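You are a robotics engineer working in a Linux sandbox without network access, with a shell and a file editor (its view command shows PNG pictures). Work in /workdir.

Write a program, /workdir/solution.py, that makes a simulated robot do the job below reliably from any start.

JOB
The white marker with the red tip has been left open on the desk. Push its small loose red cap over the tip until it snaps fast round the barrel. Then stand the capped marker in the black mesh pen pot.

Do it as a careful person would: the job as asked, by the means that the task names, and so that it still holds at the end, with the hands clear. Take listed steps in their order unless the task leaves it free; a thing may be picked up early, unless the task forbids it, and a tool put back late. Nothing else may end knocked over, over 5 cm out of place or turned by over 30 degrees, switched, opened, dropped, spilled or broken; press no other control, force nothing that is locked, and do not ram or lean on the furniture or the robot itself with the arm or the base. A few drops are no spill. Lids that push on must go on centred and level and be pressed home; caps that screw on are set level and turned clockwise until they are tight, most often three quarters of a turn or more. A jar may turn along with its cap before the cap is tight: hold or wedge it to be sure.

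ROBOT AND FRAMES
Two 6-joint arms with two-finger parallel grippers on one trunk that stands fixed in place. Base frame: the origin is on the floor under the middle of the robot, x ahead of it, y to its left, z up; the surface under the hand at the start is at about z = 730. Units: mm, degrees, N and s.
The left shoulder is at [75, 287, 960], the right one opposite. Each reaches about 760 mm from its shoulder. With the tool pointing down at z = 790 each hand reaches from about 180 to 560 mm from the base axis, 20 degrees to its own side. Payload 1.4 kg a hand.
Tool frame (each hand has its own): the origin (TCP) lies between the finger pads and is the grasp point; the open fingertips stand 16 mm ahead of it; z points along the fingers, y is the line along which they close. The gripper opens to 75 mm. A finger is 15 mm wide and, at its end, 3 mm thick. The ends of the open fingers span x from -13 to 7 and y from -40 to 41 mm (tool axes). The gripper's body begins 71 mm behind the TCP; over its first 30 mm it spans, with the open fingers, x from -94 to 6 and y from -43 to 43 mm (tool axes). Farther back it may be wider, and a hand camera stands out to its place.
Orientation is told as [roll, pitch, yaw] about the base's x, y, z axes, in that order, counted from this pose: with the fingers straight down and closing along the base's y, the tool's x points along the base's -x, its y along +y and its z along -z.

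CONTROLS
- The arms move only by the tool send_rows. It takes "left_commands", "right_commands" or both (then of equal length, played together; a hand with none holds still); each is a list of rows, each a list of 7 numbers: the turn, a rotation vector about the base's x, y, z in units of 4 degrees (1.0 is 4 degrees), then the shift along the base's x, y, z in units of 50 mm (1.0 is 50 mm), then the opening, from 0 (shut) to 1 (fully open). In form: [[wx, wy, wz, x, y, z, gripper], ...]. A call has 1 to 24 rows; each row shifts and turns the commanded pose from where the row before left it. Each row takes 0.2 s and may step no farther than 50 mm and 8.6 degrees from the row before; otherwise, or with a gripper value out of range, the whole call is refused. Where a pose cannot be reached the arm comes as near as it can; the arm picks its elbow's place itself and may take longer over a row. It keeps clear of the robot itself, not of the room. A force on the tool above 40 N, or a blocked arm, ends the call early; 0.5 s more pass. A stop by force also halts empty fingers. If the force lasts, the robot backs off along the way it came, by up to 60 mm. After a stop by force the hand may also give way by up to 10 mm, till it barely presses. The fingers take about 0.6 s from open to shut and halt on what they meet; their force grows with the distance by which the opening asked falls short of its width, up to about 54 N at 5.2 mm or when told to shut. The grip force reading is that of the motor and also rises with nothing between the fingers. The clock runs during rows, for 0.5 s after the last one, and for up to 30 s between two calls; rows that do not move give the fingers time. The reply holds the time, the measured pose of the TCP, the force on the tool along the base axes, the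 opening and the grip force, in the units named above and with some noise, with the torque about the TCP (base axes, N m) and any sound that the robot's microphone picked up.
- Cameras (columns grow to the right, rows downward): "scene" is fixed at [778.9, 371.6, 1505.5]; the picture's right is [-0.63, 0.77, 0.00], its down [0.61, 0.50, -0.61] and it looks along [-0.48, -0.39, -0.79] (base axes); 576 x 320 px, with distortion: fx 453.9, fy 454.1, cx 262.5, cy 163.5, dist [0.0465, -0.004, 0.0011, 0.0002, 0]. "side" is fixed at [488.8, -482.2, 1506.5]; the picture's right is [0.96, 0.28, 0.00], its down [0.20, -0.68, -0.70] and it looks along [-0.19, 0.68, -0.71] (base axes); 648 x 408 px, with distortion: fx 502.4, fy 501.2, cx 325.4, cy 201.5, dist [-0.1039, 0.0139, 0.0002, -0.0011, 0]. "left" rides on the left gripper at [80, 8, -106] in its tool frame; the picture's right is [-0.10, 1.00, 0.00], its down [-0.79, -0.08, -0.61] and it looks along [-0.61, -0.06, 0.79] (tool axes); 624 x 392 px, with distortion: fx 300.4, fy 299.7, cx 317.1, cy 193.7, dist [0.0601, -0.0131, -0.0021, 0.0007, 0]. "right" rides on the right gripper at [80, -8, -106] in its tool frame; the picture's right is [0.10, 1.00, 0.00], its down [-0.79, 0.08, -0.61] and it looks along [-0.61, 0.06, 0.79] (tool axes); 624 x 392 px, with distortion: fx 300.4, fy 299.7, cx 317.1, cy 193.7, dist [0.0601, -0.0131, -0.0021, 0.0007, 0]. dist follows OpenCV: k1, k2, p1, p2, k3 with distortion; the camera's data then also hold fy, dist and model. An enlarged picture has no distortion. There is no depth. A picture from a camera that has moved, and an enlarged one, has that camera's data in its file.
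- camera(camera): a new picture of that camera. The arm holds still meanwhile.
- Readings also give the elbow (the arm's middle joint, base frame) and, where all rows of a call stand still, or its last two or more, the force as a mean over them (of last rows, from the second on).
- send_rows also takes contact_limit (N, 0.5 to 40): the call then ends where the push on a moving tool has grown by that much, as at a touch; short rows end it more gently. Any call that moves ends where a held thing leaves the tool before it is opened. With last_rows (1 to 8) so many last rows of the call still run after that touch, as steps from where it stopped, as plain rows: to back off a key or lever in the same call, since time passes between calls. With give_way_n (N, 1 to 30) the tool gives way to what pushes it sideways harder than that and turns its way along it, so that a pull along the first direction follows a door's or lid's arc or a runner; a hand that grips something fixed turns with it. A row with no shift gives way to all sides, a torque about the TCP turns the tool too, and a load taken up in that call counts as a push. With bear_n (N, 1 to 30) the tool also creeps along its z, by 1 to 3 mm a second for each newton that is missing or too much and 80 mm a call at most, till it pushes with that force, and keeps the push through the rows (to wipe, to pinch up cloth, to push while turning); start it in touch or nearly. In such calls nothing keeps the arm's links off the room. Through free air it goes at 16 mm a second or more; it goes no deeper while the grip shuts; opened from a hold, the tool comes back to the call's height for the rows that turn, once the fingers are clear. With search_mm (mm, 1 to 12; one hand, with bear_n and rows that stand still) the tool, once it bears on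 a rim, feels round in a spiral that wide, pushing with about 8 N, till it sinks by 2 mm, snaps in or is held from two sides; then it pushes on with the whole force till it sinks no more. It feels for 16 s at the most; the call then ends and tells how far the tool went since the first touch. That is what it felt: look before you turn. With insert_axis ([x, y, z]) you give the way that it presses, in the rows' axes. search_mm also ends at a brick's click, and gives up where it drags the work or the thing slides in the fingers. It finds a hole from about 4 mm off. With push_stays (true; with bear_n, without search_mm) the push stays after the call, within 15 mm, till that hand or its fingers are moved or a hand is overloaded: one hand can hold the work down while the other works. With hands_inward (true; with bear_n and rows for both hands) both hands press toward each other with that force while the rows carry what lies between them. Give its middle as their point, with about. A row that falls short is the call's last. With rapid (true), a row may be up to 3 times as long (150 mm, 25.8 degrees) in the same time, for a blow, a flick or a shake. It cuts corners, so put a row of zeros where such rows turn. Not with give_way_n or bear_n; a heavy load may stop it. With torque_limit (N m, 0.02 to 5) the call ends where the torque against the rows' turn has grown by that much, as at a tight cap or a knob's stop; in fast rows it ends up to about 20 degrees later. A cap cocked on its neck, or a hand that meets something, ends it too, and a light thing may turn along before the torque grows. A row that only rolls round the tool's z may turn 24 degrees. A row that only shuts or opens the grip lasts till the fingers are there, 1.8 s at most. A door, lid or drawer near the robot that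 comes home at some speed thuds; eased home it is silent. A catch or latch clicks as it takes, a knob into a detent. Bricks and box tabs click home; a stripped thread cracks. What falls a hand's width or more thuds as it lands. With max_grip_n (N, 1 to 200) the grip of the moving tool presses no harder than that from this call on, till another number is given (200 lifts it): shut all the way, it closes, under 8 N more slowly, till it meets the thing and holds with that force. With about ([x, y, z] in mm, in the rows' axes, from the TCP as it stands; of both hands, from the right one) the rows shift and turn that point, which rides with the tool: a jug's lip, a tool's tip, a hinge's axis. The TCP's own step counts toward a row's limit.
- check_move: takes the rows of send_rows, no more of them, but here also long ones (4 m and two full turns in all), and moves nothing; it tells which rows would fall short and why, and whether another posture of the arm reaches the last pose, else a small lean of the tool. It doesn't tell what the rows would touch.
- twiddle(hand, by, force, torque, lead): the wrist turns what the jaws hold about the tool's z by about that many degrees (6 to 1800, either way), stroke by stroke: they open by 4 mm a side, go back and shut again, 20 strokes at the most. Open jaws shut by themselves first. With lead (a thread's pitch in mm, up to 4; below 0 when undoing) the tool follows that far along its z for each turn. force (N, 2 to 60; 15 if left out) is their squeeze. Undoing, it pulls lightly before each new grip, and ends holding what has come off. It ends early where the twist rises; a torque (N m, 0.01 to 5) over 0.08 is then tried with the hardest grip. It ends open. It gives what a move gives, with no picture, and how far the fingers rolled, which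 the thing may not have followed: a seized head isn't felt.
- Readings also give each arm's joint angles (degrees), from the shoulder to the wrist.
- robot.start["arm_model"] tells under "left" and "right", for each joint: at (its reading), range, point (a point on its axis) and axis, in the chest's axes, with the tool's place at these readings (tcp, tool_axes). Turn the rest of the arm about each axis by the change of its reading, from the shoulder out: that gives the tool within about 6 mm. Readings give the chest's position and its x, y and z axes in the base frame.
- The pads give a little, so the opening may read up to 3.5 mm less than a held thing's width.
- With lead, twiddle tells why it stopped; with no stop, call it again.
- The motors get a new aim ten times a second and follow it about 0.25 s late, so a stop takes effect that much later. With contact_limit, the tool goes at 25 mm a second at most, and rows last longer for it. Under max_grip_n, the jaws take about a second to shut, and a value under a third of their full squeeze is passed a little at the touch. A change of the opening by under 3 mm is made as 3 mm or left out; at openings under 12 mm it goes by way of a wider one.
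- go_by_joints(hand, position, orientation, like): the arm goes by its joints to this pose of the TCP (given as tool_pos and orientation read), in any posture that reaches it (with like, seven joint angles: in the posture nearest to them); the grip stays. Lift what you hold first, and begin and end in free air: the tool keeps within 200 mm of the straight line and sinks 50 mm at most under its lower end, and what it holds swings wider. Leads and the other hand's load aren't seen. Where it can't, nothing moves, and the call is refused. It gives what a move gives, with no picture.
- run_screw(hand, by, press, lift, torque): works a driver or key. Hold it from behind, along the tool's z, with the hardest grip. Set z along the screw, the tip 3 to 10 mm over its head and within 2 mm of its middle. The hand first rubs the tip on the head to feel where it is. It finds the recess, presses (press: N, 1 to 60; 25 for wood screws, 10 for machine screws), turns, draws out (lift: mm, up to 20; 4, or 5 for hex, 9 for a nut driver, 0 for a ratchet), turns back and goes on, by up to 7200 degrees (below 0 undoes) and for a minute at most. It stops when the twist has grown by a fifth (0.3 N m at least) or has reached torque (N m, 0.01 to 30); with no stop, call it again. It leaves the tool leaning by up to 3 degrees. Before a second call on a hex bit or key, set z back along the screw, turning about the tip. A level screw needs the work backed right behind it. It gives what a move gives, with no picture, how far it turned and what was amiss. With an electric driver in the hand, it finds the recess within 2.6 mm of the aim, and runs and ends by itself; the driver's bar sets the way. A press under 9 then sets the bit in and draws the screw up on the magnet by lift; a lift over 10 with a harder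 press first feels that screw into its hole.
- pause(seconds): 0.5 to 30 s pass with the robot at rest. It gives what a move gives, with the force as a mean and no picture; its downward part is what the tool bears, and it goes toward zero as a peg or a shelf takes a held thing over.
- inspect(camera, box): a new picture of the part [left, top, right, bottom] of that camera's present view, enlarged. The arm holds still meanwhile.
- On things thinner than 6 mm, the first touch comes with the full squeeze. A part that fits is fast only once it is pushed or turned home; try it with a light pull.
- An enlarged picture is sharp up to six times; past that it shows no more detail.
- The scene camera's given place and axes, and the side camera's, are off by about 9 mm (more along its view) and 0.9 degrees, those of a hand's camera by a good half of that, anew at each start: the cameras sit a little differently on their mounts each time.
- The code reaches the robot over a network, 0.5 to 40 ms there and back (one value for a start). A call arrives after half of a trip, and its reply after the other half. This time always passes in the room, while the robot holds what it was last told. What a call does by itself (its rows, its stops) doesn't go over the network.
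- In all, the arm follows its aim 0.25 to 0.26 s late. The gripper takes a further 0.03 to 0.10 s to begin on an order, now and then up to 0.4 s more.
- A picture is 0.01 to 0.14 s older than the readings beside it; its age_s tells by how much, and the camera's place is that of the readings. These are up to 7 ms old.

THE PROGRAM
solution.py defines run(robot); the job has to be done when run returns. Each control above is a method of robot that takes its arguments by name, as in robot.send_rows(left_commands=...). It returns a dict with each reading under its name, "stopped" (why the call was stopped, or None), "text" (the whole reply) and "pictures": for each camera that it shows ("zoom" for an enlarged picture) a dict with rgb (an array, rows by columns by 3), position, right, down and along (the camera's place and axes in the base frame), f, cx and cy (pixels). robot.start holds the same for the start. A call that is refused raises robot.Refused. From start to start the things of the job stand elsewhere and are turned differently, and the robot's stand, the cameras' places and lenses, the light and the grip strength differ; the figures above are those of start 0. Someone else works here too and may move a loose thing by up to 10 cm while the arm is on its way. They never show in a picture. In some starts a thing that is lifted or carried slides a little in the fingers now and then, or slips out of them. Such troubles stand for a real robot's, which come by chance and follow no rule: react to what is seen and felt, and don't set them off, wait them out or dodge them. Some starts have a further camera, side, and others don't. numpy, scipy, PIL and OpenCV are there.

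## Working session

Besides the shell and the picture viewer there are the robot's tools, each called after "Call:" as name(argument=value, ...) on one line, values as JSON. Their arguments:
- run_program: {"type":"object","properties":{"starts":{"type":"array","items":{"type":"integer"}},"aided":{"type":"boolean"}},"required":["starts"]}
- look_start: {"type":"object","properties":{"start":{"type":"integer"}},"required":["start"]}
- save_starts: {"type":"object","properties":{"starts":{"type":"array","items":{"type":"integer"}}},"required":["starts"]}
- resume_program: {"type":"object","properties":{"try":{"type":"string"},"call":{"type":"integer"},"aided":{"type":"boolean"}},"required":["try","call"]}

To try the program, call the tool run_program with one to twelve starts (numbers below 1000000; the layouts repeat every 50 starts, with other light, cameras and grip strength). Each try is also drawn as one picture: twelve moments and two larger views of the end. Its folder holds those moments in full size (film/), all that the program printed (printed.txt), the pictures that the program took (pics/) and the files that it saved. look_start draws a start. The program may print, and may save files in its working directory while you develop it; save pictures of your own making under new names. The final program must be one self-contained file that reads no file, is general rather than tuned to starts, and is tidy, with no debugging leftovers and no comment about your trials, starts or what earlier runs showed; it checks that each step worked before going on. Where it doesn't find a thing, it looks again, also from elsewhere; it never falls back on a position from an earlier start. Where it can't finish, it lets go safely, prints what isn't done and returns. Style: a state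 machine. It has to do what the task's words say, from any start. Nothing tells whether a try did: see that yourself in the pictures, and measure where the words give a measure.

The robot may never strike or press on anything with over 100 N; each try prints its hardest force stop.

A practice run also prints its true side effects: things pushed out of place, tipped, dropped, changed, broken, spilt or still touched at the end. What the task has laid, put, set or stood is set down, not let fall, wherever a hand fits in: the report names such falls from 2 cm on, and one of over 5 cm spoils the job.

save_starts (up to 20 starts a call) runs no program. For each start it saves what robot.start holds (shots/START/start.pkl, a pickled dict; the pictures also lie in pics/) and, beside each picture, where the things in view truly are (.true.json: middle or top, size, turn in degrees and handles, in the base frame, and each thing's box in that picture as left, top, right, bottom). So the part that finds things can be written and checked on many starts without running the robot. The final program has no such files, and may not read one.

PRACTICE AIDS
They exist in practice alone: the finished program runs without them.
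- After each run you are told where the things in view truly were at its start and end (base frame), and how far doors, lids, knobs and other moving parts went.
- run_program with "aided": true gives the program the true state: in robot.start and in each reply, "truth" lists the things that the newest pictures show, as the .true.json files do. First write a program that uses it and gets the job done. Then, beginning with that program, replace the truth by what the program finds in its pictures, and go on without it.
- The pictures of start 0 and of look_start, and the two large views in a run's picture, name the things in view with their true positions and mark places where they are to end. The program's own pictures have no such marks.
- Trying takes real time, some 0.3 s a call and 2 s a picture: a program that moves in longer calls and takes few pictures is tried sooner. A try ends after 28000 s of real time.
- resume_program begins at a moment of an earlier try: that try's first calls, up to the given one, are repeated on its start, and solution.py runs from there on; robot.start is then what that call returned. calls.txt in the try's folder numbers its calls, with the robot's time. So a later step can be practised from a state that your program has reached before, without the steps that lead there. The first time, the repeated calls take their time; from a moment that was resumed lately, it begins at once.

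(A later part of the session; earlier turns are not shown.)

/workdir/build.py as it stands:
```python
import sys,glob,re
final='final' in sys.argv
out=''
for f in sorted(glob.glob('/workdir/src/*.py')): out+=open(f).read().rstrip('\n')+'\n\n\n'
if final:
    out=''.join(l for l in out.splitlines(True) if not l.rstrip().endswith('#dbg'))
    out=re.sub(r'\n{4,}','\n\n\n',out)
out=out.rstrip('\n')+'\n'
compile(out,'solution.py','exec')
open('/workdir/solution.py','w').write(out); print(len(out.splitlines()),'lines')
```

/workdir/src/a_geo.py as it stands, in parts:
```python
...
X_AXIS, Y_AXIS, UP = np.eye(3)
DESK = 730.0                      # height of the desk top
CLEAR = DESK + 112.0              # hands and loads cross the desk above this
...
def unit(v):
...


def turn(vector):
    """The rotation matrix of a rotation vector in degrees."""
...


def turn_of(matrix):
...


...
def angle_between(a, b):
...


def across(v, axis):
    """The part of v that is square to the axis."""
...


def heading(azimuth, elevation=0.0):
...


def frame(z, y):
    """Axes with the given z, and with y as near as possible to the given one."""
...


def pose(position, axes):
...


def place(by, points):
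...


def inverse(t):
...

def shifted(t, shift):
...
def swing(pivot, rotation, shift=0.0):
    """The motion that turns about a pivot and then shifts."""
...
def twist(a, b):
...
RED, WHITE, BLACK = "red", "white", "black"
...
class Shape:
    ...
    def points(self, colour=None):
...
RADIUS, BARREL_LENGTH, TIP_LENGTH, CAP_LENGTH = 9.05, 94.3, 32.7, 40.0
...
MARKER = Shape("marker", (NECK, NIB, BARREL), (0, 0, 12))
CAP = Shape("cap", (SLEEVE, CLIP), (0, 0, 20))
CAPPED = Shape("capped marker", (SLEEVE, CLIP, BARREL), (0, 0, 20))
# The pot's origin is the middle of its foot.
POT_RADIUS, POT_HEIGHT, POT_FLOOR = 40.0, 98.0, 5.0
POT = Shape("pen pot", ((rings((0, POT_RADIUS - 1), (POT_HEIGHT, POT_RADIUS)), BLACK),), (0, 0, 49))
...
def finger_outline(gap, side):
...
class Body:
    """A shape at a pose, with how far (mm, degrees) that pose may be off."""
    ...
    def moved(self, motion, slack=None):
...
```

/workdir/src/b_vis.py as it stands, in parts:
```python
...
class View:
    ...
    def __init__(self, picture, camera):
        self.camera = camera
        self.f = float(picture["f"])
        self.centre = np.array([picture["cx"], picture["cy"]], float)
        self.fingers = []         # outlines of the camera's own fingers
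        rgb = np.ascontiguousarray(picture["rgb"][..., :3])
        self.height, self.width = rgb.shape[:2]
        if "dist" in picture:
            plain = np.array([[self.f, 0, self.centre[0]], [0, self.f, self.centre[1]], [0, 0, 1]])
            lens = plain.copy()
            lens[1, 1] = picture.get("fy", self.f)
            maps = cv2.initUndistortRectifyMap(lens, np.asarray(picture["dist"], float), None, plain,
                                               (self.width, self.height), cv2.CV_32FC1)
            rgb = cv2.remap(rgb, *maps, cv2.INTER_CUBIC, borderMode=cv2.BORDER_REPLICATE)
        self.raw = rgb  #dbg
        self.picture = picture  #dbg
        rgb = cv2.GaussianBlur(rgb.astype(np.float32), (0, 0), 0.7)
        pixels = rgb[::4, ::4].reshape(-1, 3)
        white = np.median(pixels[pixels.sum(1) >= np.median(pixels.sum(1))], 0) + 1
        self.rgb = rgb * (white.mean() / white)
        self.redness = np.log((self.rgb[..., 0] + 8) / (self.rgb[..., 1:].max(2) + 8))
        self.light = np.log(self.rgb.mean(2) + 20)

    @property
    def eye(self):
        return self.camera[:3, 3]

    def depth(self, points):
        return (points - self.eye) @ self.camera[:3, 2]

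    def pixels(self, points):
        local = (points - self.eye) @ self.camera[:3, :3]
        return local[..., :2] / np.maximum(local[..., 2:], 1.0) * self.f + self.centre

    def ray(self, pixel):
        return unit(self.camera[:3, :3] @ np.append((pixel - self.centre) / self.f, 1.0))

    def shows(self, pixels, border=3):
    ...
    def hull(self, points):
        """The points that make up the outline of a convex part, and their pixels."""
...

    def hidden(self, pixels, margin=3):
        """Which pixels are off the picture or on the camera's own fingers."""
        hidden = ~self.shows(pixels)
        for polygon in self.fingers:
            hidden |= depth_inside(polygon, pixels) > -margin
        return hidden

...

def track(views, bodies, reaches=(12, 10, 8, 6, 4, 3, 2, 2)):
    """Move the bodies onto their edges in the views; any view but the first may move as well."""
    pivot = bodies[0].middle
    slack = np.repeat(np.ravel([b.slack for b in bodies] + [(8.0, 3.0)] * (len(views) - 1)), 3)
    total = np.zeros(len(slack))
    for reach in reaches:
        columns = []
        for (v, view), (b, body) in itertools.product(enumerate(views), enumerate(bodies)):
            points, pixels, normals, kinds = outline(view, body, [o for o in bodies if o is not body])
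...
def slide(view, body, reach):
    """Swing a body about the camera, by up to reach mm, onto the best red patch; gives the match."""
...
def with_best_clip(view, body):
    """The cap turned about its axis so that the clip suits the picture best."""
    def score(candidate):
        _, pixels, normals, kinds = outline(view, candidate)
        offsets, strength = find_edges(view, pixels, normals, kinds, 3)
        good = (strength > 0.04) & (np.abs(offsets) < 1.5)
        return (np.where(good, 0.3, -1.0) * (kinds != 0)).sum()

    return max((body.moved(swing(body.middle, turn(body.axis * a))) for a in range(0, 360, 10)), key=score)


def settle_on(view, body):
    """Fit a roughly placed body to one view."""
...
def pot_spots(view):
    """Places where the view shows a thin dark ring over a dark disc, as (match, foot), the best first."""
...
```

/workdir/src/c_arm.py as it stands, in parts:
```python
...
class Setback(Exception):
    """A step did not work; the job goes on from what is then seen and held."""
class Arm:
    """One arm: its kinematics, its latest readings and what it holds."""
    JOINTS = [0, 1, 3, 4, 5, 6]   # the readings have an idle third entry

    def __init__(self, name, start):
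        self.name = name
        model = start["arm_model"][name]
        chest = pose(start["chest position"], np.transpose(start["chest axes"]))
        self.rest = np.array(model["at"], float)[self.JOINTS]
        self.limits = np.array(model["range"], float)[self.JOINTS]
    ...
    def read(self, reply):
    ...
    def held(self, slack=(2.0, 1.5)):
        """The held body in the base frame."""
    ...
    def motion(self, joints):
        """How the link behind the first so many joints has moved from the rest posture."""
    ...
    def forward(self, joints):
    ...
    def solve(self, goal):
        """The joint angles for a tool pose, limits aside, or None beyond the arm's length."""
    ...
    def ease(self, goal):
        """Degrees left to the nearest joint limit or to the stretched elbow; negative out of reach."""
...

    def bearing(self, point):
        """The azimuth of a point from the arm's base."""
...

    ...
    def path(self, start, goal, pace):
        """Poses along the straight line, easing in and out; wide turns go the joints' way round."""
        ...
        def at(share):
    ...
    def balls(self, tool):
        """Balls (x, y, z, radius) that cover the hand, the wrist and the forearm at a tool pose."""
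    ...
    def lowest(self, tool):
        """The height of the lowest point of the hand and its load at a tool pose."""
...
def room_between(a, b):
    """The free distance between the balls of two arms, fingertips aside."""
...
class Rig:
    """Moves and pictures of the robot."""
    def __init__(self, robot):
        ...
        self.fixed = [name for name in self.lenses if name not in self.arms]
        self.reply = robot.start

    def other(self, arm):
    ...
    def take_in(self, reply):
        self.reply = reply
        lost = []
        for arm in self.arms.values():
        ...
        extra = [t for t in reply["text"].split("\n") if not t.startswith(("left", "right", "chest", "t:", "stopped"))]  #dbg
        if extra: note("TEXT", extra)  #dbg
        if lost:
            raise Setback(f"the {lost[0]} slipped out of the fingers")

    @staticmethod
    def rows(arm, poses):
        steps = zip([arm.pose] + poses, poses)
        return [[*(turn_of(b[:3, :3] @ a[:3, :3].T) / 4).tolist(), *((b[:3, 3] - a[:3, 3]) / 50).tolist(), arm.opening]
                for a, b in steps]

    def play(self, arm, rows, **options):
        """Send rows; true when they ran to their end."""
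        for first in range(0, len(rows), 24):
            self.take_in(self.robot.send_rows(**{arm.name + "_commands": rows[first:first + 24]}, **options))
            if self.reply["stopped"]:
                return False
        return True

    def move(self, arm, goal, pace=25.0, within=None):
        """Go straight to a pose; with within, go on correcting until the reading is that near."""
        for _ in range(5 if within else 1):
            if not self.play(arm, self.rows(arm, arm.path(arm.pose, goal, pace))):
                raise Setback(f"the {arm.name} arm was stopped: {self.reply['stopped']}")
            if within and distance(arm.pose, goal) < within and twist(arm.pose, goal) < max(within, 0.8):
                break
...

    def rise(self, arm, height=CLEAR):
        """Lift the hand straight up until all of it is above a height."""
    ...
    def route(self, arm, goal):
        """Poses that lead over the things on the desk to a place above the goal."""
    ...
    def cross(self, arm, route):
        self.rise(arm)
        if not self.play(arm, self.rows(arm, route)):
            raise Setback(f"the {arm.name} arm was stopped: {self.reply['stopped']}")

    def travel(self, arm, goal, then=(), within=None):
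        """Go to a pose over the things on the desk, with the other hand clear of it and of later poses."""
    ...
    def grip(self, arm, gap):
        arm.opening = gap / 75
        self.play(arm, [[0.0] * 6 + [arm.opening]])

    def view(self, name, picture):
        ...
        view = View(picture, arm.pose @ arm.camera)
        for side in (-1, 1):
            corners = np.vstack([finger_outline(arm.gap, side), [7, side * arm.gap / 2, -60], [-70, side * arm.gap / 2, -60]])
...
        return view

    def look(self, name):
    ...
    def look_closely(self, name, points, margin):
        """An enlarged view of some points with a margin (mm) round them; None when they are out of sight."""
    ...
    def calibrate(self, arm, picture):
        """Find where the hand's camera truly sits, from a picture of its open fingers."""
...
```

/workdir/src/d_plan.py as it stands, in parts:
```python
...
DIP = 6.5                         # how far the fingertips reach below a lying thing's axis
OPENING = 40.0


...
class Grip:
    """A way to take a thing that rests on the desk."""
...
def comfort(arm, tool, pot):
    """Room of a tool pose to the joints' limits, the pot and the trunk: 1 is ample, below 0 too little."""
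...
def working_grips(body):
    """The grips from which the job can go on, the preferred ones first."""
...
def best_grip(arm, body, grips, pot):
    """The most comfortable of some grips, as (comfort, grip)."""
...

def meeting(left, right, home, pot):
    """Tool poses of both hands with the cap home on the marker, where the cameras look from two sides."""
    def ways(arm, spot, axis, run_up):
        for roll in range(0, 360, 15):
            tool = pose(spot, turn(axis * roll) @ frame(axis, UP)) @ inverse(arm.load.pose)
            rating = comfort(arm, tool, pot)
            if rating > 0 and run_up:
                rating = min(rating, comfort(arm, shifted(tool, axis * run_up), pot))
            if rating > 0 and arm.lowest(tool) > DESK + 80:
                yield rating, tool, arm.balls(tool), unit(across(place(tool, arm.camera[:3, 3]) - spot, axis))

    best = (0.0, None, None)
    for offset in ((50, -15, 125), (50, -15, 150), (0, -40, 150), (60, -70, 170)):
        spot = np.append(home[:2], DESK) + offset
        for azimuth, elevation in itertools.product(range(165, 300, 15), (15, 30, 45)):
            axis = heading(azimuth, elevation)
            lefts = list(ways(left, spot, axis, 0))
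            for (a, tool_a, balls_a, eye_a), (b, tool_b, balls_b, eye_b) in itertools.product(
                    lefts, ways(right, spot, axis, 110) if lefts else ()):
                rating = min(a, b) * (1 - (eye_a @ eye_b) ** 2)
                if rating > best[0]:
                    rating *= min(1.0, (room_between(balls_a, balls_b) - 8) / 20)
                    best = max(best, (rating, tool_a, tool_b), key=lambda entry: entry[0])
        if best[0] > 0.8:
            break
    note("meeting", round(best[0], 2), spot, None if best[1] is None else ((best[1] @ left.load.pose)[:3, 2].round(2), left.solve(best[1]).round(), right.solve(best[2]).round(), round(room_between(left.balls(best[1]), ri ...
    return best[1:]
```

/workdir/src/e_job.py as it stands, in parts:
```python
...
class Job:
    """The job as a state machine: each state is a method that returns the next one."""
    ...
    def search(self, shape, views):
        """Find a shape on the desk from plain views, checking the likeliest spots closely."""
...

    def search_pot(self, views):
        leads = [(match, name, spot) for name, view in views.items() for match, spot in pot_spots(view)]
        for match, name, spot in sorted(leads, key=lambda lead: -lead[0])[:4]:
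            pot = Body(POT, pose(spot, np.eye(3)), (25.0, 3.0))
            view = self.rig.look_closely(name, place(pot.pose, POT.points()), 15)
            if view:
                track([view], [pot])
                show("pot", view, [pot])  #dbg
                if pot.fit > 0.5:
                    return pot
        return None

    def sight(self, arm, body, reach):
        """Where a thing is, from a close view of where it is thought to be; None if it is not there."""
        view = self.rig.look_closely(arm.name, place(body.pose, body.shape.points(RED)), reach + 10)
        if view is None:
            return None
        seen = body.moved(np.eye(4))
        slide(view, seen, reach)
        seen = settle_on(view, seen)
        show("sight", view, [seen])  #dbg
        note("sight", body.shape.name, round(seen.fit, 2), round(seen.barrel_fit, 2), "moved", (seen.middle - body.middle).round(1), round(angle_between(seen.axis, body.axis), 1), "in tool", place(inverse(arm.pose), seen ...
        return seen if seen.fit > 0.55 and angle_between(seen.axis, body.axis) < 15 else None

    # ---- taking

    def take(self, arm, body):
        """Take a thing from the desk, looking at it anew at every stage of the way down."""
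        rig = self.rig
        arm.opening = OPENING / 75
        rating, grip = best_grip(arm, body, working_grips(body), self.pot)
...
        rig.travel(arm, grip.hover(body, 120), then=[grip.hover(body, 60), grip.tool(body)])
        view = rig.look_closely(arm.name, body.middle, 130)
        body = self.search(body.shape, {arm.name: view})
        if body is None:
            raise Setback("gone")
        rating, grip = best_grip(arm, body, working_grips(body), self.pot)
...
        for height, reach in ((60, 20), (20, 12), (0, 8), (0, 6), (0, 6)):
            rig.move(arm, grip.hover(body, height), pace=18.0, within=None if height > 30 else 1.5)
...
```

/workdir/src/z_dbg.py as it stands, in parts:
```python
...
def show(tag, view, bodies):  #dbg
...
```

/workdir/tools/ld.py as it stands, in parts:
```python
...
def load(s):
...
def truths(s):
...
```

```bash
cd /workdir && d=$(ls -d runs/* | tail -1); cat $d/log.txt; python3 tools/mont.py viz/m.png 3 560 $(ls $d/v*.jpg | tail -11)
```

```text
0 cmd [0.0, -2.0] pos [-1.2, -1.3] lat [0.3, 0.1] rot [0.3, 0.1] F [1.7, 3.0] [0.3, 2.2] []
1 cmd [1.2, -4.0] pos [-2.3, -2.8] lat [0.4, 0.1] rot [0.4, 0.1] F [-2.9, 3.4] [2.2, 3.0] []
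2 cmd [3.5, -6.0] pos [-2.9, -4.4] lat [0.2, 0.9] rot [0.5, 0.2] F [-2.2, 4.1] [1.6, 2.4] []
3 cmd [6.4, -8.0] pos [-3.3, -5.6] lat [1.1, 1.2] rot [0.7, 0.5] F [-5.5, 4.1] [3.1, 2.5] []
4 cmd [9.7, -10.0] pos [-3.7, -6.9] lat [0.8, 1.9] rot [1.0, 0.3] F [-3.3, 5.0] [0.5, 2.5] []
5 cmd [13.4, -12.0] pos [-4.1, -7.7] lat [1.0, 1.9] rot [1.0, 0.4] F [-3.0, 5.3] [0.3, 1.1] []
6 cmd [17.5, -14.0] pos [-4.0, -8.1] lat [0.8, 1.8] rot [1.0, 0.3] F [-4.9, 6.9] [0.4, 3.3] []
7 cmd [21.5, -16.0] pos [-4.4, -8.9] lat [1.2, 2.2] rot [0.9, 0.5] F [-9.6, 8.1] [2.4, 2.9] []
8 cmd [26.0, -18.0] pos [-5.1, -10.1] lat [1.0, 2.1] rot [1.0, 0.4] F [-7.2, 8.4] [0.5, 1.7] []
9 cmd [31.1, -20.0] pos [-5.1, -10.6] lat [2.1, 2.4] rot [1.0, 0.5] F [-9.7, 9.3] [0.9, 2.2] []
TEXT ['heard: snap']
10 cmd [36.1, -22.0] pos [-4.9, -11.6] lat [1.7, 2.4] rot [1.1, 0.8] F [-11.9, 10.7] [1.0, 1.5] ['heard']
11 cmd [41.1, -24.0] pos [-5.1, -12.4] lat [0.8, 2.2] rot [2.2, 0.4] F [-7.8, 11.5] [1.7, 3.1] []
12 cmd [46.1, -26.0] pos [-5.3, -12.8] lat [1.3, 2.3] rot [1.8, 0.7] F [-16.7, 12.2] [3.1, 1.1] []
13 cmd [51.5, -28.0] pos [-5.3, -13.6] lat [1.9, 2.7] rot [1.7, 0.8] F [-17.8, 14.9] [3.3, 1.5] []
14 cmd [56.8, -30.0] pos [-4.8, -13.5] lat [0.6, 1.9] rot [1.8, 0.5] F [-12.8, 15.7] [0.6, 1.5] []
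15 cmd [61.6, -32.0] pos [-4.7, -13.9] lat [0.3, 1.6] rot [1.8, 0.5] F [-17.4, 17.5] [1.6, 1.7] []
16 cmd [66.3, -34.0] pos [-4.6, -14.5] lat [0.2, 1.2] rot [1.8, 0.3] F [-15.5, 18.5] [0.5, 1.7] []
17 cmd [70.9, -36.0] pos [-4.5, -14.8] lat [0.3, 1.4] rot [1.8, 0.4] F [-17.7, 20.3] [1.4, 2.2] []
18 cmd [75.5, -38.0] pos [-4.2, -15.0] lat [0.3, 1.3] rot [1.6, 0.2] F [-15.0, 21.0] [0.5, 3.7] []
19 cmd [79.7, -40.0] pos [-4.4, -15.5] lat [0.7, 1.5] rot [1.5, 0.2] F [-15.7, 22.9] [0.6, 4.3] []
20 cmd [84.1, -42.0] pos [-5.4, -16.7] lat [4.7, 4.5] rot [0.9, 1.2] F [-19.1, 23.5] [1.0, 2.9] []
21 cmd [89.5, -44.0] pos [-5.9, -18.2] lat [2.3, 2.6] rot [1.1, 0.6] F [-17.8, 24.1] [1.9, 2.9] []
22 cmd [95.4, -46.0] pos [-6.2, -19.0] lat [2.0, 2.3] rot [1.1, 0.5] F [-28.8, 25.6] [3.5, 4.5] []
23 cmd [101.5, -48.0] pos [-5.9, -19.4] lat [1.9, 2.1] rot [1.1, 0.5] F [-28.1, 27.5] [3.0, 4.7] []
24 cmd [107.4, -50.0] pos [-5.7, -20.0] lat [1.6, 1.8] rot [1.4, 0.3] F [-26.3, 29.7] [1.8, 3.3] []
STOP stopped in row 2 (left hand): the arm was blocked (arm near the other arm); the commanded pose is now the measured one
TEXT ['heard: pop', 'stops so far: 1']
25 cmd [113.1, -52.0] pos [-16.4, -18.8] lat [4.3, 5.0] rot [4.8, 1.6] F [-1.0, 3.4] [1.1, 1.6] ['heard', 'stops so far', 'stopped in row 2 (left hand)']
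```

View /workdir/viz/m.png

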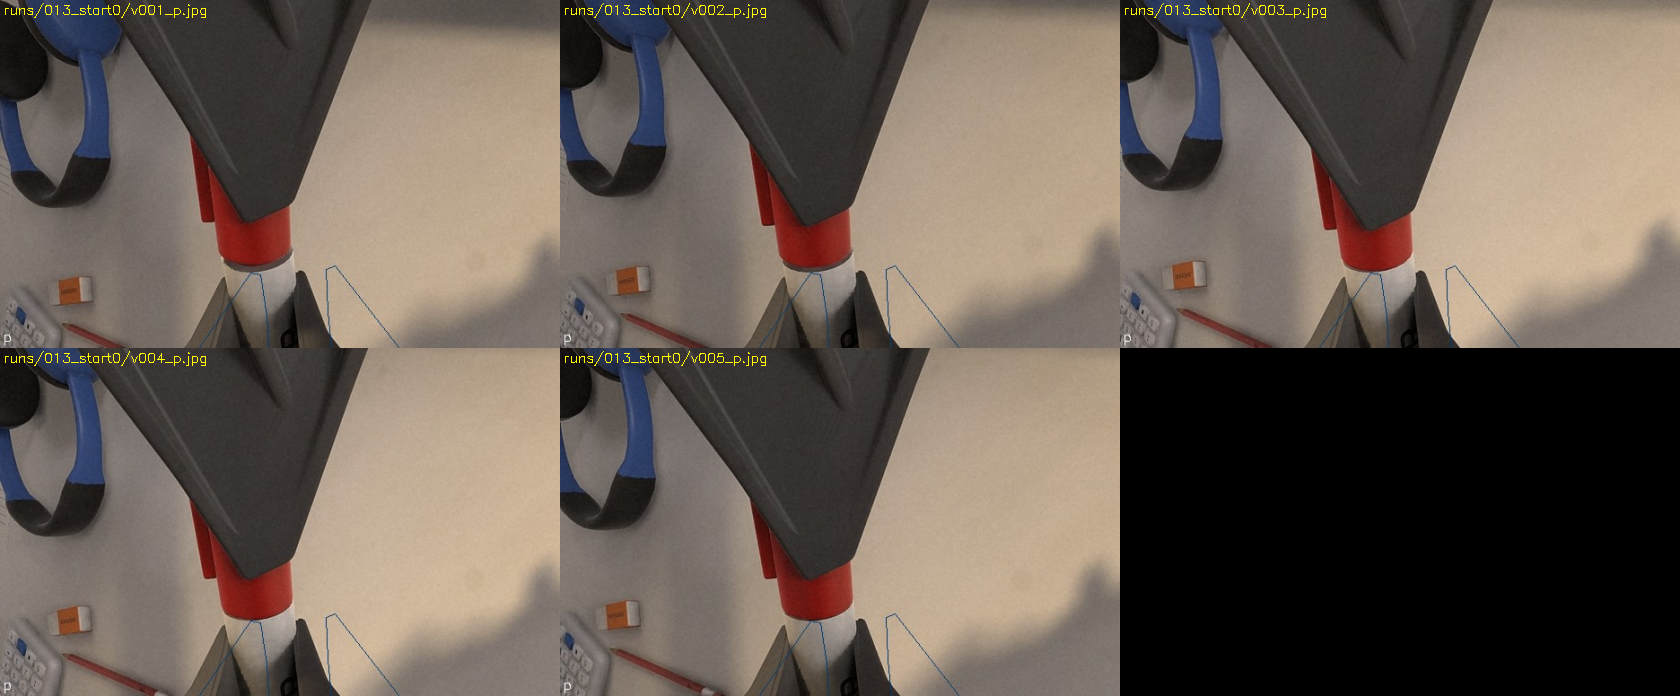

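```bash
cd /workdir && cat > tools/t9.py <<'EOF'
exec(open('/workdir/tools/ld.py').read())
r=load(0); rig=Rig(r); log=pickle.load(open('runs/013_start0/exp.pkl','rb'))[:-1]
def jac(a,q):
    p=a.forward(q)[:3,3]; cols=[]
    for k in range(6):
        m=a.motion(q[:k]); ax=m[:3,:3]@a.axes[k]; cols.append(np.r_[np.cross(ax,p-place(m,a.points[k]))/1000,ax])
    return np.array(cols).T
for a in rig.arms.values():
    D=[];Tq=[];Tx=[]
    axis=log[0]['left']['T'][:3,0]
    for e in log:
        f=e['right']['F']@axis*(1 if a.name=='right' else -1)
        e=e[a.name]; q=a.solve(e['T']); dq=np.radians(a.solve(e['C'])-q); J=jac(a,q)
        D.append(dq); Tq.append(-J.T@np.r_[e['F'],e['M']]); Tx.append(-J.T@np.r_[axis*f,0,0,0])
    D=np.array(D);Tq=np.array(Tq);Tx=np.array(Tx)
    print(a.name,'q',q.round(1),log[-1][a.name]['q'],'dq',np.degrees(D[-1]).round(1),'tau',Tq[-1].round(2),Tx[-1].round(2))
    print('  Kp',[round(np.polyfit(D[:,j],Tq[:,j],1)[0],1) for j in range(6)],'corr',[round(np.corrcoef(D[:,j],Tq[:,j])[0,1],2) for j in range(6)])
    print('  Kp by force',[round(np.polyfit(D[:,j],Tx[:,j],1)[0],1) for j in range(6)])
for k in (0,5,10,15,20,24): print(k,room_between(rig.left.balls(log[k]['left']['C']),rig.right.balls(log[k]['right']['C'])), twist(log[k]['left']['C'],log[0]['left']['T']))
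EOF
python3 tools/t9.py
```

```text
left q [21.  49.6 77.3 56.1 38.9 32.5] [21.1 49.7 77.1 56.2 38.9 32.5] dq [  5.8  -2.4   2.9  26.5 -11.6   0.2] tau [ 7.15 -2.87  3.2   4.05 -2.35  0.27] [ 7.48 -3.45  3.54  4.45 -2.72  0.02]
  Kp [70.3, 73.9, 57.3, 8.5, 10.5, 13.4] corr [0.95, 0.85, 0.77, 0.94, 0.99, 0.87]
  Kp by force [69.0, 75.5, 61.1, 8.7, 11.0, 0.5]
right q [ 62.5  20.5 129.6 -10.4 121.1 -94.1] [ 62.5  20.5 129.7 -10.4 121.1 -94.2] dq [-5.6  2.1 -0.4 -2.6  5.1 -0.1] tau [-7.93  3.6  -1.16 -0.55  0.7  -0.09] [-7.93  4.6   0.21  0.    0.4   0.02]
  Kp [81.7, 78.5, 63.3, 7.0, 11.3, 9.9] corr [0.99, 0.97, 0.57, 0.66, 0.97, 0.66]
  Kp by force [73.6, 105.9, -6.3, 0.1, 3.7, 0.6]
0 47.56359753546347 0.2659507185281802
5 30.105025902876093 2.8966011941025926
10 4.196295212896906 7.582961185018533
15 -15.242296325916058 15.853346783022433
20 -20.325374481315265 24.364285233961407
24 -19.75691098584107 28.192916472202068
```

```bash
cd /workdir && python3 - <<'EOF'
s=open('src/c_arm.py').read()
s=s.replace('''    JOINTS = [0, 1, 3, 4, 5, 6]   # the readings have an idle third entry
''','''    JOINTS = [0, 1, 3, 4, 5, 6]   # the readings have an idle third entry
    STIFFNESS = np.array([78.0, 78.0, 75.0, 9.5, 10.5, 10.0])  # N m per radian
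''')
s=s.replace('''    def bearing(self, point):''','''    def pressing(self, tool, point, force):
        """The command under which the soft joints keep the tool where it is, with a force at a point."""
        joints = self.solve(tool)
        torques = []
        for k in range(6):
            link = self.motion(joints[:k])
            torques.append(link[:3, :3] @ self.axes[k] @ np.cross(point - place(link, self.points[k]), force) / 1000)
        return self.forward(joints + np.degrees(torques / self.STIFFNESS))

    def bearing(self, point):''')
s=s.replace('''    @staticmethod
    def rows(arm, poses):
        steps = zip([arm.pose] + poses, poses)
        return [[*(turn_of(b[:3, :3] @ a[:3, :3].T) / 4).tolist(), *((b[:3, 3] - a[:3, 3]) / 50).tolist(), arm.opening]
                for a, b in steps]

    def play(self, arm, rows, **options):
        """Send rows; true when they ran to their end."""
        for first in range(0, len(rows), 24):
            self.take_in(self.robot.send_rows(**{arm.name + "_commands": rows[first:first + 24]}, **options))
            if self.reply["stopped"]:
                return False
        return True
''','''    def play(self, paths):
        """Step each arm's command through its list of poses, the first being where it starts from."""
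        rows = {arm.name + "_commands": [[*(turn_of(b[:3, :3] @ a[:3, :3].T) / 4).tolist(),
                                          *((b - a)[:3, 3] / 50).tolist(), arm.opening]
                                         for a, b in zip(poses, poses[1:])] for arm, poses in paths.items()}
        for first in range(0, max(map(len, rows.values())), 24):
            self.take_in(self.robot.send_rows(**{key: part[first:first + 24] for key, part in rows.items()}))
''')
s=s.replace('''            if not self.play(arm, self.rows(arm, arm.path(arm.pose, goal, pace))):
                raise Setback(f"the {arm.name} arm was stopped: {self.reply['stopped']}")
''','''            self.play({arm: [arm.pose, *arm.path(arm.pose, goal, pace)]})
''')
s=s.replace('''        if not self.play(arm, self.rows(arm, route)):
            raise Setback(f"the {arm.name} arm was stopped: {self.reply['stopped']}")
''','''        self.play({arm: [arm.pose, *route]})
''')
s=s.replace('''        self.play(arm, [[0.0] * 6 + [arm.opening]])''','''        self.play({arm: [arm.pose, arm.pose]})''')
s=s.replace('''        self.reply = reply
        lost = []''','''        self.sounds += str(reply.get("heard", ""))
        lost = []''').replace('''        self.reply = robot.start
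''','''        self.sounds = ""
''')
s=s.replace('''out of the fingers")
''','''out of the fingers")
        if reply["stopped"]:
            raise Setback(reply["stopped"])
''')
s=s.replace('''        if extra: note''','''        extra += [t for t in reply["text"].split("\\n") if "out of reach" in t]  #dbg
        self.reply = reply  #dbg
        if extra: note''')
s=s.replace('''        for side in (-1, 1):
            corners = np.vstack([finger_outline(arm.gap, side), [7, side * arm.gap / 2, -60], [-70, side * arm.gap / 2, -60]])
            view.fingers.append(view.hull(place(arm.pose, corners))[1])
        return view''','''        view.mask_fingers(arm.pose, arm.gap)
        return view''')
open('src/c_arm.py','w').write(s)

s=open('src/b_vis.py').read()
s=s.replace('''    def hidden(self, pixels, margin=3):
        """Which pixels are off the picture or on the camera's own fingers."""''','''    def mask_fingers(self, tool, gap):
        """Leave out what the fingers of a hand may cover."""
        for side in (-1, 1):
            root = [[7, side * gap / 2, -60], [-70, side * gap / 2, -60]]
            self.fingers.append(self.hull(place(tool, np.vstack([finger_outline(gap, side), root])))[1])

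    def hidden(self, pixels, margin=3):
        """Which pixels are off the picture or on fingers."""''').replace("# outlines of the camera's own fingers","# outlines of fingers in the picture")
s=s.replace('''    return max((body.moved(swing(body.middle, turn(body.axis * a))) for a in range(0, 360, 10)), key=score)''','''    turned = {a: body.moved(swing(body.middle, turn(body.axis * a))) for a in range(-180, 180, 10)}
    return turned[max(turned, key=lambda a: score(turned[a]) - abs(a) / 60)]''').replace('suits the picture best."""','suits the picture best, and no farther than that."""')
s=s.replace("def track(views, bodies, reaches=(12, 10, 8, 6, 4, 3, 2, 2)):","def track(views, bodies, reaches=(20, 14, 10, 8, 6, 4, 3, 2, 2)):")
open('src/b_vis.py','w').write(s)

s=open('src/d_plan.py').read()
old=s[s.index('def meeting'):]
new='''def meeting(left, right, home, pot):
    """Tool poses of both hands with the cap home on the marker, where the cameras look from two sides."""
    def ways(arm, spot, push, axis):
        for roll in range(0, 360, 15):
            tool = pose(spot, turn(axis * roll) @ frame(axis, UP)) @ inverse(arm.load.pose)
            rating = comfort(arm, tool, pot)
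            if rating > 0 and arm is right:
                rating = min(rating, comfort(arm, shifted(tool, axis * RUN_UP), pot))
            if rating > 0 and arm.lowest(tool) > DESK + 80:
                pressed = arm.pressing(tool, spot, axis * push)
                rating = min(rating, (arm.ease(pressed) - 3) / 10)
                eye = unit(across(place(tool, arm.camera[:3, 3]) - spot, axis))
                if rating > 0:
                    yield rating, tool, eye, arm.balls(tool), arm.balls(pressed)

    best = (0.0, None, None)
    for offset in ((50, -15, 125), (50, -15, 150), (0, -40, 150), (60, -70, 170)):
        spot = np.append(home[:2], DESK) + offset
        for azimuth, elevation in itertools.product(range(165, 300, 15), (30, 15, 45)):
            axis = heading(azimuth, elevation)
            lefts = list(ways(left, spot, 15.0, axis))
            for a, b in itertools.product(lefts, ways(right, spot, -15.0, axis) if lefts else ()):
                rating = min(a[0], b[0]) * (1 - (a[2] @ b[2]) ** 2)
                if rating > best[0]:
                    rating *= min(1.0, (room_between(a[3], b[3]) - 10) / 20, (room_between(a[4], b[4]) + 20) / 25)
                    best = max(best, (rating, a[1], b[1]), key=lambda entry: entry[0])
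        if best[0] > 0.75:
            break
    note("meeting", round(best[0], 2), spot.round(), None if best[1] is None else ((best[1] @ left.load.pose)[:3, 2].round(2), left.solve(best[1]).round(), right.solve(best[2]).round(), round(room_between(left.balls(best[1]), right.balls(best[2])))))  #dbg
    return best[1:]


def holding(load, centre, axis, closing):
    """The tool pose that gives a load's centre and axis, with the fingers closing along a direction."""
    axes = frame(axis, closing) @ frame(load.axis, Y_AXIS).T
    return pose(centre - axes @ load.centre, axes)


def laying(arm, taker, spot, pot):
    """The tool pose that lays a load at a spot so that it is then easy to take in a working grip."""
    def rate(tool):
        laid = arm.load.moved(tool)
        return min(comfort(arm, tool, pot), comfort(arm, shifted(tool, UP * 110), pot),
                   best_grip(taker, laid, working_grips(laid), pot)[0])

    side = math.copysign(1, arm.load.axis[0])
    tools = [holding(arm.load, spot, heading(a), heading(a - 90) * side) for a in range(0, 360, 5)]
    return max(((rate(tool), tool) for tool in tools), key=lambda entry: entry[0])


def standing_in(arm, load, pot):
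    """The tool pose that stands the capped marker on the pot's floor, as (comfort, pose)."""
    def option(slant, swerve):
        azimuth = arm.bearing(pot) + swerve
        centre = pot + UP * (POT_FLOOR + (BARREL_LENGTH + CAP_LENGTH) / 2)
        tool = holding(load, centre, heading(azimuth, 90 - slant), heading(azimuth + 90))
        rating = min(comfort(arm, shifted(tool, UP * lift), None) for lift in (0, POT_HEIGHT + 30))
        return rating - abs(slant) / 40 - abs(swerve) / 200, tool

    options = itertools.product((0, 5, -5, 10, -10), (0, 15, -15, 30, -30, 45, -45))
    return max((option(*pair) for pair in options), key=lambda entry: entry[0])


def watching(arm, point, clear_of):
    """A tool pose from which the hand's camera looks down at a point, clear of some balls."""
    def option(reach, elevation, swerve):
        along = heading(arm.bearing(point) + swerve, -elevation)
        tool = pose(point - along * reach, frame(along, UP)) @ inverse(arm.camera)
        rating = min(comfort(arm, tool, None), (arm.lowest(tool) - CLEAR) / 10,
                     (room_between(arm.balls(tool), clear_of) - 25) / 25)
        return rating - reach / 1000 - abs(elevation - 35) / 200 - abs(swerve - 15) / 300, tool

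    options = itertools.product((280, 340, 400, 480, 560), (35, 45, 25, 55), (15, 0, 30, -15))
    return max((option(*triple) for triple in options), key=lambda entry: entry[0])[1]
'''
s=s.replace(old,new).replace("OPENING = 40.0\n","OPENING = 40.0                    # gap of the fingers round a thing they do not hold\nRUN_UP = 110.0                    # how far from the marker's shoulder the cap starts\n")
open('src/d_plan.py','w').write(s)

s=open('src/a_geo.py').read()
s=s.replace('''    @property
    def standing(self):''','''    @property
    def centre(self):
        along = self.shape.points()[:, 2]
        return self.at((along.min() + along.max()) / 2)

    @property
    def standing(self):''').replace("POT_RADIUS, POT_HEIGHT, POT_FLOOR = 40.0, 98.0, 5.0","POT_RADIUS, POT_HEIGHT, POT_FLOOR = 40.0, 98.0, 6.0")
open('src/a_geo.py','w').write(s)

s=open('src/e_job.py').read()
old=s[s.index('    def search_pot'):]
new='''    def search_pot(self, views):
        leads = [(match, name, spot) for name, view in views.items() for match, spot in pot_spots(view)]
        for match, name, spot in sorted(leads, key=lambda lead: -lead[0])[:4]:
            pot = Body(POT, pose(spot, np.eye(3)), (25.0, 3.0))
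            view = self.rig.look_closely(name, place(pot.pose, POT.points()), 25)
            if view:
                track([view], [pot])
                show("pot", view, [pot])  #dbg
                note("pot", name, round(match, 2), spot.round(), round(pot.fit, 2), pot.at(0).round(), pot.axis.round(2))  #dbg
                if pot.fit > 0.45:
                    return pot
        return None

    def sight(self, arm, body, reach):
        """Where a thing is, from a close view of where it is thought to be; None if it is not there."""
        points = np.vstack([place(body.pose, body.shape.points(RED)), body.at(-20 * (body.shape is not CAP))])
        view = self.rig.look_closely(arm.name, points, reach + 10)
        if view is None:
            return None
        seen = body.moved(np.eye(4), (reach / 2, 3.0))
        slide(view, seen, reach)
        seen = settle_on(view, seen)
        show("sight", view, [seen])  #dbg
        note("sight", body.shape.name, round(seen.fit, 2), round(seen.barrel_fit, 2), "moved", (seen.middle - body.middle).round(1), round(angle_between(seen.axis, body.axis), 1), "in tool", place(inverse(arm.pose), seen.pose[:3, 3]).round(1), (arm.pose[:3, :3].T @ seen.axis).round(2))  #dbg
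        return seen if seen.fit > 0.6 and angle_between(seen.axis, body.axis) < 15 else None

    def check_load(self, arm):
        seen = self.sight(arm, arm.held(), 12)
        if seen:
            arm.load = seen.moved(inverse(arm.pose))

    # ---- taking and laying down

    def take(self, arm, body):
        """Take a thing from the desk, looking at it anew at every stage of the way down."""
        rig = self.rig
        arm.opening = OPENING / 75
        rating, grip = best_grip(arm, body, working_grips(body), self.pot)
        note("grip", round(rating, 2), grip.side.round(2), grip.lean)  #dbg
        rig.travel(arm, grip.hover(body, 120), then=[grip.hover(body, 60), grip.tool(body)])
        body = self.sight(arm, body, 45)
        if body is None:
            raise Setback("gone")
        for height, reach in ((60, 20), (20, 12), (0, 8), (0, 6), (0, 6)):
            rig.move(arm, grip.hover(body, height), pace=18.0, within=None if height > 30 else 1.5)
            body = self.sight(arm, body, reach)
            if body is None:
                raise Setback("gone")
            miss = place(inverse(arm.pose), grip.tool(body)[:3, 3])
            if height == 0 and np.abs(miss).max() < 2.0:
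                break
        rig.grip(arm, 0)
        note("gap", arm.gap, rig.reply[arm.name + "_finger_force"], "miss", miss.round(1), round(twist(arm.pose, grip.tool(body)), 1), "F", arm.force)  #dbg
        if not 14 < arm.gap < 24:
            raise Setback("missed")
        load = body.moved(inverse(arm.pose))
        arm.load = load.moved(pose(-Y_AXIS * load.at(grip.station)[1], np.eye(3)))
        if body.shape is MARKER:
            self.home = body.centre
        rig.rise(arm)
        self.check_load(arm)

    def lay_down(self, arm, taker):
        rig = self.rig
        rating, tool = laying(arm, taker, self.home, self.pot)
        note("laying", round(rating, 2), arm.load.moved(tool).axis.round(2))  #dbg
        rig.travel(arm, shifted(tool, UP * 10), then=[tool], within=2.0)
        rig.move(arm, shifted(tool, -UP * 2), pace=5.0)
        note("laid", (arm.pose - tool)[:3, 3].round(1), arm.force)  #dbg
        laid, arm.load = arm.held(), None
        rig.grip(arm, OPENING)
        rig.rise(arm)
        self.leads[laid.shape] = laid

    # ---- joining

    def marker_seen(self):
        """The held marker as the right arm reckons."""
        return self.left.held().moved(self.skew)

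    def cap_offset(self):
        """The cap's mouth in the marker's frame."""
        return place(inverse(self.marker_seen().pose), self.right.held().at(0))

    def sight_joint(self, reach, both):
        """Measure how the cap stands to the marker, with the right hand's camera or with both."""
        rig, left, right = self.rig, self.left, self.right
        marker, cap = self.marker_seen().moved(np.eye(4), (reach / 2, 3.0)), right.held()
        views = [rig.look_closely("right", np.vstack([marker.at(-25), cap.at(CAP_LENGTH)]), reach + 15)]
        if reach > 10:
            slide(views[0], marker, reach)
        track(views, [marker, cap])
        if both:
            own = left.held((3.0, 2.0))
            views.append(rig.look_closely("left", np.vstack([own.at(-15), own.at(55)]), 15))
            track(views[1:], [own])
            left.load = own.moved(inverse(left.pose))
            views[1].camera = marker.pose @ inverse(own.pose) @ views[1].camera
            views[1].mask_fingers(right.pose, right.gap)
            note("  single", place(inverse(marker.pose), cap.at(0)).round(1), round(angle_between(marker.axis, cap.axis), 1), round(marker.fit, 2), round(cap.fit, 2), "own", round(own.fit, 2), left.load.at(0).round(1))  #dbg
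            track(views, [marker, cap])
        right.load = cap.moved(inverse(right.pose))
        self.skew = marker.pose @ inverse(left.held().pose)
        for view in views: show("joint", view, [marker, cap])  #dbg
        note("joint", self.cap_offset().round(1), round(angle_between(marker.axis, cap.axis), 1), round(marker.fit, 2), round(cap.fit, 2), "load", right.load.at(0).round(1), right.load.axis.round(3))  #dbg
        if min(marker.fit, cap.fit) < 0.5:
            raise Setback("the tip and the cap were not seen together")

    def bring_cap(self, gap, within=None):
        """Put the cap on the marker's axis, its mouth a gap from the shoulder."""
        marker, cap = self.marker_seen(), self.right.held()
        rotation = turn(np.degrees(np.cross(cap.axis, marker.axis)))
        goal = swing(cap.at(0), rotation, marker.at(gap) - cap.at(0)) @ self.right.pose
        self.rig.move(self.right, goal, pace=6.0, within=within)
        note("bring", gap, self.cap_offset().round(1), self.right.force, self.left.force)  #dbg

    # ---- states

    def survey(self):
        rig = self.rig
        pictures = rig.robot.start["pictures"]
        for arm in rig.arms.values():
            rig.calibrate(arm, pictures[arm.name])
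        views = {name: rig.view(name, picture) for name, picture in pictures.items()}
        self.leads = {shape: self.search(shape, views) for shape in (MARKER, CAP)}
        self.pot = np.append(self.search_pot(views).at(0)[:2], DESK)
        return self.take_cap

    def take_cap(self):
        self.take(self.right, self.leads[CAP])
        return self.take_marker

    def take_marker(self):
        self.take(self.left, self.leads[MARKER])
        return self.line_up

    def line_up(self):
        rig, left, right = self.rig, self.left, self.right
        tool_left, tool_right = meeting(left, right, self.home, self.pot)
        axis = left.load.moved(tool_left).axis
        rig.travel(right, shifted(tool_right, axis * RUN_UP))
        rig.travel(left, tool_left, within=3)
        rig.move(right, shifted(tool_right, axis * 70), within=3)
        self.skew = np.eye(4)
        self.sight_joint(35, both=False)
        for gap in (44, 37, 37, 37):
            self.bring_cap(gap, within=1.0)
            self.sight_joint(6, both=True)
            if gap < 40 and np.hypot(*self.cap_offset()[:2]) < 1.5:
                return self.slide_on
        raise Setback("the cap would not line up with the tip")

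    def slide_on(self):
        for gap in (25, 12, 0):
            self.bring_cap(gap)
            if self.cap_offset()[2] > gap + 8:
                raise Setback("the cap caught on the tip")
        return self.press_home

    def press_home(self):
        rig, left, right = self.rig, self.left, self.right
        joint, rest = left.held(), {left: left.pose, right: right.pose}

        def ramp(start, end):
            forces = [*np.linspace(start, end, 2 + int(abs(end - start) / 2)), end, end]
            rig.play({arm: [arm.pressing(tool, joint.at(0), joint.axis * force * (1 if arm is left else -1))
                            for force in forces] for arm, tool in rest.items()})
            note("ramp", end, self.cap_offset().round(1), "moved", [((a.pose - t)[:3, 3] @ joint.pose[:3, :3]).round(1) for a, t in rest.items()], [round(twist(a.pose, t), 1) for a, t in rest.items()], "F", [round(a.force @ joint.axis, 1) for a in rest], rig.sounds)  #dbg

        rig.sounds, force = "", 0.0
        for harder in (6, 9, 12, 15, 18, 21, 24):
            ramp(force, harder)
            force = harder
            if "snap" in rig.sounds:
                break
        ramp(force, 0.0)
        ramp(0.0, -3.0)
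        ramp(-3.0, 0.0)
        return self.let_go_cap

    def let_go_cap(self):
        rig, left, right = self.rig, self.left, self.right
        axis = right.held().axis
        left.load = Body(CAPPED, inverse(left.pose) @ inverse(self.skew) @ right.held().pose)
        right.load = None
        rig.grip(right, OPENING)
        rig.move(right, shifted(right.pose, axis * 70))
        self.check_load(left)
        return self.turn_round

    def turn_round(self):
        self.lay_down(self.left, self.left)
        return self.take_capped

    def take_capped(self):
        self.take(self.left, self.leads[CAPPED])
        return self.carry_to_pot

    def sight_over_pot(self, pot, reach):
        """The pot, and the held marker in the pot's frame, from the right hand's camera."""
        left = self.left
        marker = left.held((reach / 2, 3.0)).moved(self.skew)
        view = self.rig.look_closely("right", np.vstack([place(b.pose, b.shape.points()) for b in (pot, marker)]), reach)
        pot = pot.moved(np.eye(4), (5.0, 2.0))
        track([view], [pot])
        slide(view, marker, reach)
        view.mask_fingers(marker.pose @ inverse(left.load.pose), left.gap)
        track([view], [marker])
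        show("over", view, [pot, marker])  #dbg
        self.skew = marker.pose @ inverse(left.held().pose)
        relative = marker.moved(inverse(pot.pose))
        note("over", round(pot.fit, 2), round(marker.fit, 2), round(marker.barrel_fit, 2), "rear", relative.at(-BARREL_LENGTH).round(1), "axis", relative.axis.round(2), left.held().axis.round(2))  #dbg
        return pot, relative

    def carry_to_pot(self):
        rig, left, right = self.rig, self.left, self.right
        rating, tool = standing_in(left, left.load, self.pot)
        hover = shifted(tool, UP * (POT_HEIGHT + 25))
        note("standing", round(rating, 2), left.solve(tool).round(), left.load.moved(tool).axis.round(2))  #dbg
        right.opening = 1.0
        swept = np.vstack([left.balls(p) for p in (*left.route(left, hover), hover, tool)]) if False else np.vstack([left.balls(p) for p in (*rig.route(left, hover), hover, tool)])
        rig.travel(right, watching(right, self.pot + UP * (POT_HEIGHT + 40), swept))
        rig.travel(left, hover, within=3)
        pot = self.search_pot({"right": rig.look("right")})
        self.check_load(left)
        self.skew = np.eye(4)
        for reach in (45, 15, 15, 15):
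            pot, marker = self.sight_over_pot(pot, reach)
            middle, rear = marker.at(POT_HEIGHT / 2 - BARREL_LENGTH), marker.at(-BARREL_LENGTH)
            shift = np.array([-middle[0], -middle[1], POT_HEIGHT + 15 - rear[2]])
            if reach < 20 and np.hypot(*shift[:2]) < 5:
                break
            rig.move(left, shifted(left.pose, shift), pace=12.0, within=2)
        self.drop = rear[2] - POT_FLOOR
        self.seen_pot = pot
        return self.lower

    def lower(self):
        rig, left = self.rig, self.left
        goal = shifted(left.pose, -UP * self.drop)
        rig.move(left, shifted(goal, UP * 55), pace=12.0, within=3)
        self.sight_over_pot(self.seen_pot, 15)  #dbg
        rig.move(left, shifted(goal, UP * 10), pace=12.0, within=2)
        self.sight_over_pot(self.seen_pot, 15)  #dbg
        for k in range(5):  #dbg
            rig.move(left, shifted(left.pose, -UP * 4), pace=5.0)  #dbg
            note("low", (left.pose - goal)[:3, 3].round(1), left.force)  #dbg
        self.sight_over_pot(self.seen_pot, 15)  #dbg
        left.load = None
        rig.grip(left, OPENING)
        rig.move(left, shifted(left.pose, UP * 25 - left.pose[:3, 2] * 60), pace=10.0)
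        show("end", rig.look_closely("right", self.seen_pot.at(80), 110), [])  #dbg
        show("end", rig.look("left"), [])  #dbg
        return None


def run(robot):
    state = Job(robot).survey
    while state:
        note("==", state.__name__)  #dbg
        state = state()
'''
s=s.replace(old,new)
s=s.replace('''np.vstack([left.balls(p) for p in (*left.route(left, hover), hover, tool)]) if False else ''','')
open('src/e_job.py','w').write(s)
EOF
python3 build.py && python3 - <<'EOF'
exec(open('/workdir/tools/ld.py').read())
def note(*a): print(*a)
r=load(0); rig=Rig(r); L,R=rig.left,rig.right
for s in range(0,50):
    T=truths(s); pot=np.append(T['pen pot']['centre'][:2],DESK); home=np.array(T['marker']['centre'])
    b=Body(CAPPED,pose(home,frame(heading(225),UP))); out=[]
    for lean in (-30,-20,-10,0):
        load_=b.moved(inverse(Grip(25,-b.axis,lean).tool(b))); rt,tool=standing_in(L,load_,pot); out.append(round(rt,2))
    m=Body(MARKER,pose(home-[31,0,0],frame(-X_AXIS,UP))); rt0,g=best_grip(L,m,working_grips(m),pot)
    L.load=Body(CAPPED,inverse(g.tool(m))@m.pose); rt,tl=laying(L,L,home,pot)
    w=watching(R,pot+UP*138,np.vstack([L.balls(tool),L.balls(shifted(tool,UP*123))])); eye=(w@R.camera)[:3,3]
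    if s%3==0 or min(out[1],rt,rt0)<0.7: print(s,pot[:2],home[:2],out,'take',round(rt0,2),g.lean,'lay',round(rt,2),L.load.moved(tl).axis.round(1),'watch',round(R.ease(w)),round(np.linalg.norm(eye-pot-UP*138)),eye.round())
EOF
```

```text
1268 lines
0 [565. 198.] [317.  29.] [1.0, 1.0, 0.92, 0.68] take 1.0 0 lay 1.0 [0.8 0.6 0. ] watch 22 340 [ 409.  -68. 1012.]
3 [553.   8.] [416. -21.] [1.0, 1.0, 1.0, 0.78] take 1.0 20 lay 1.0 [-0.9 -0.4 -0. ] watch 28 400 [ 383. -312. 1037.]
6 [626.  30.] [366. -21.] [1.0, 1.0, 1.0, 0.88] take 1.0 0 lay 1.0 [0.7 0.7 0. ] watch 36 340 [ 409. -189. 1012.]
9 [645. 193.] [317.  79.] [1.0, 1.0, 1.0, 0.88] take 1.0 0 lay 1.0 [0.8 0.6 0. ] watch 21 400 [ 368.  -41. 1037.]
12 [459. 156.] [317.  29.] [1.0, 1.0, 0.78, 0.53] take 1.0 0 lay 1.0 [-1.  -0.3  0. ] watch 27 400 [ 389. -200. 1037.]
15 [594. 191.] [367.  29.] [1.0, 1.0, 1.0, 0.75] take 1.0 0 lay 1.0 [0.8 0.6 0. ] watch 26 400 [ 400. -115. 1037.]
18 [622.  42.] [367.  29.] [1.0, 1.0, 1.0, 0.88] take 1.0 0 lay 1.0 [0.8 0.6 0. ] watch 35 340 [ 409. -181. 1012.]
21 [476. 270.] [366.  79.] [1.0, 1.0, 0.78, 0.53] take 1.0 0 lay 1.0 [-0.9 -0.4  0. ] watch 27 480 [ 319. -136. 1071.]
24 [722.  90.] [416. -21.] [0.88, 1.0, 1.0, 1.0] take 1.0 10 lay 1.0 [0.3 0.9 0. ] watch 20 480 [ 417. -220. 1071.]
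27 [551. 131.] [317.  79.] [1.0, 1.0, 0.93, 0.71] take 1.0 0 lay 1.0 [0.8 0.6 0. ] watch 36 340 [ 380. -125. 1012.]
30 [565.  93.] [366.  29.] [1.0, 1.0, 1.0, 0.75] take 1.0 0 lay 1.0 [0.6 0.8 0. ] watch 38 340 [ 379. -153. 1012.]
33 [569.  91.] [367.  29.] [1.0, 1.0, 1.0, 0.75] take 1.0 0 lay 1.0 [0.6 0.8 0. ] watch 38 340 [ 382. -154. 1012.]
36 [640. 238.] [417.  29.] [1.0, 1.0, 1.0, 0.84] take 1.0 0 lay 1.0 [0.6 0.8 0. ] watch 24 480 [ 321.  -58. 1071.]
39 [643.  79.] [367.  29.] [1.0, 1.0, 1.0, 0.88] take 1.0 0 lay 1.0 [0.8 0.6 0. ] watch 28 340 [ 437. -150. 1012.]
42 [557.  83.] [417.  29.] [1.0, 1.0, 1.0, 0.75] take 1.0 10 lay 1.0 [-0.9 -0.5  0. ] watch 39 340 [ 370. -162. 1012.]
45 [589. 115.] [367.  29.] [1.0, 1.0, 1.0, 0.75] take 1.0 0 lay 1.0 [0.8 0.6 0. ] watch 33 340 [ 404. -132. 1012.]
48 [660.  88.] [316. -21.] [1.0, 1.0, 1.0, 0.95] take 1.0 0 lay 1.0 [0.9 0.5 0. ] watch 28 400 [ 417. -181. 1037.]
```

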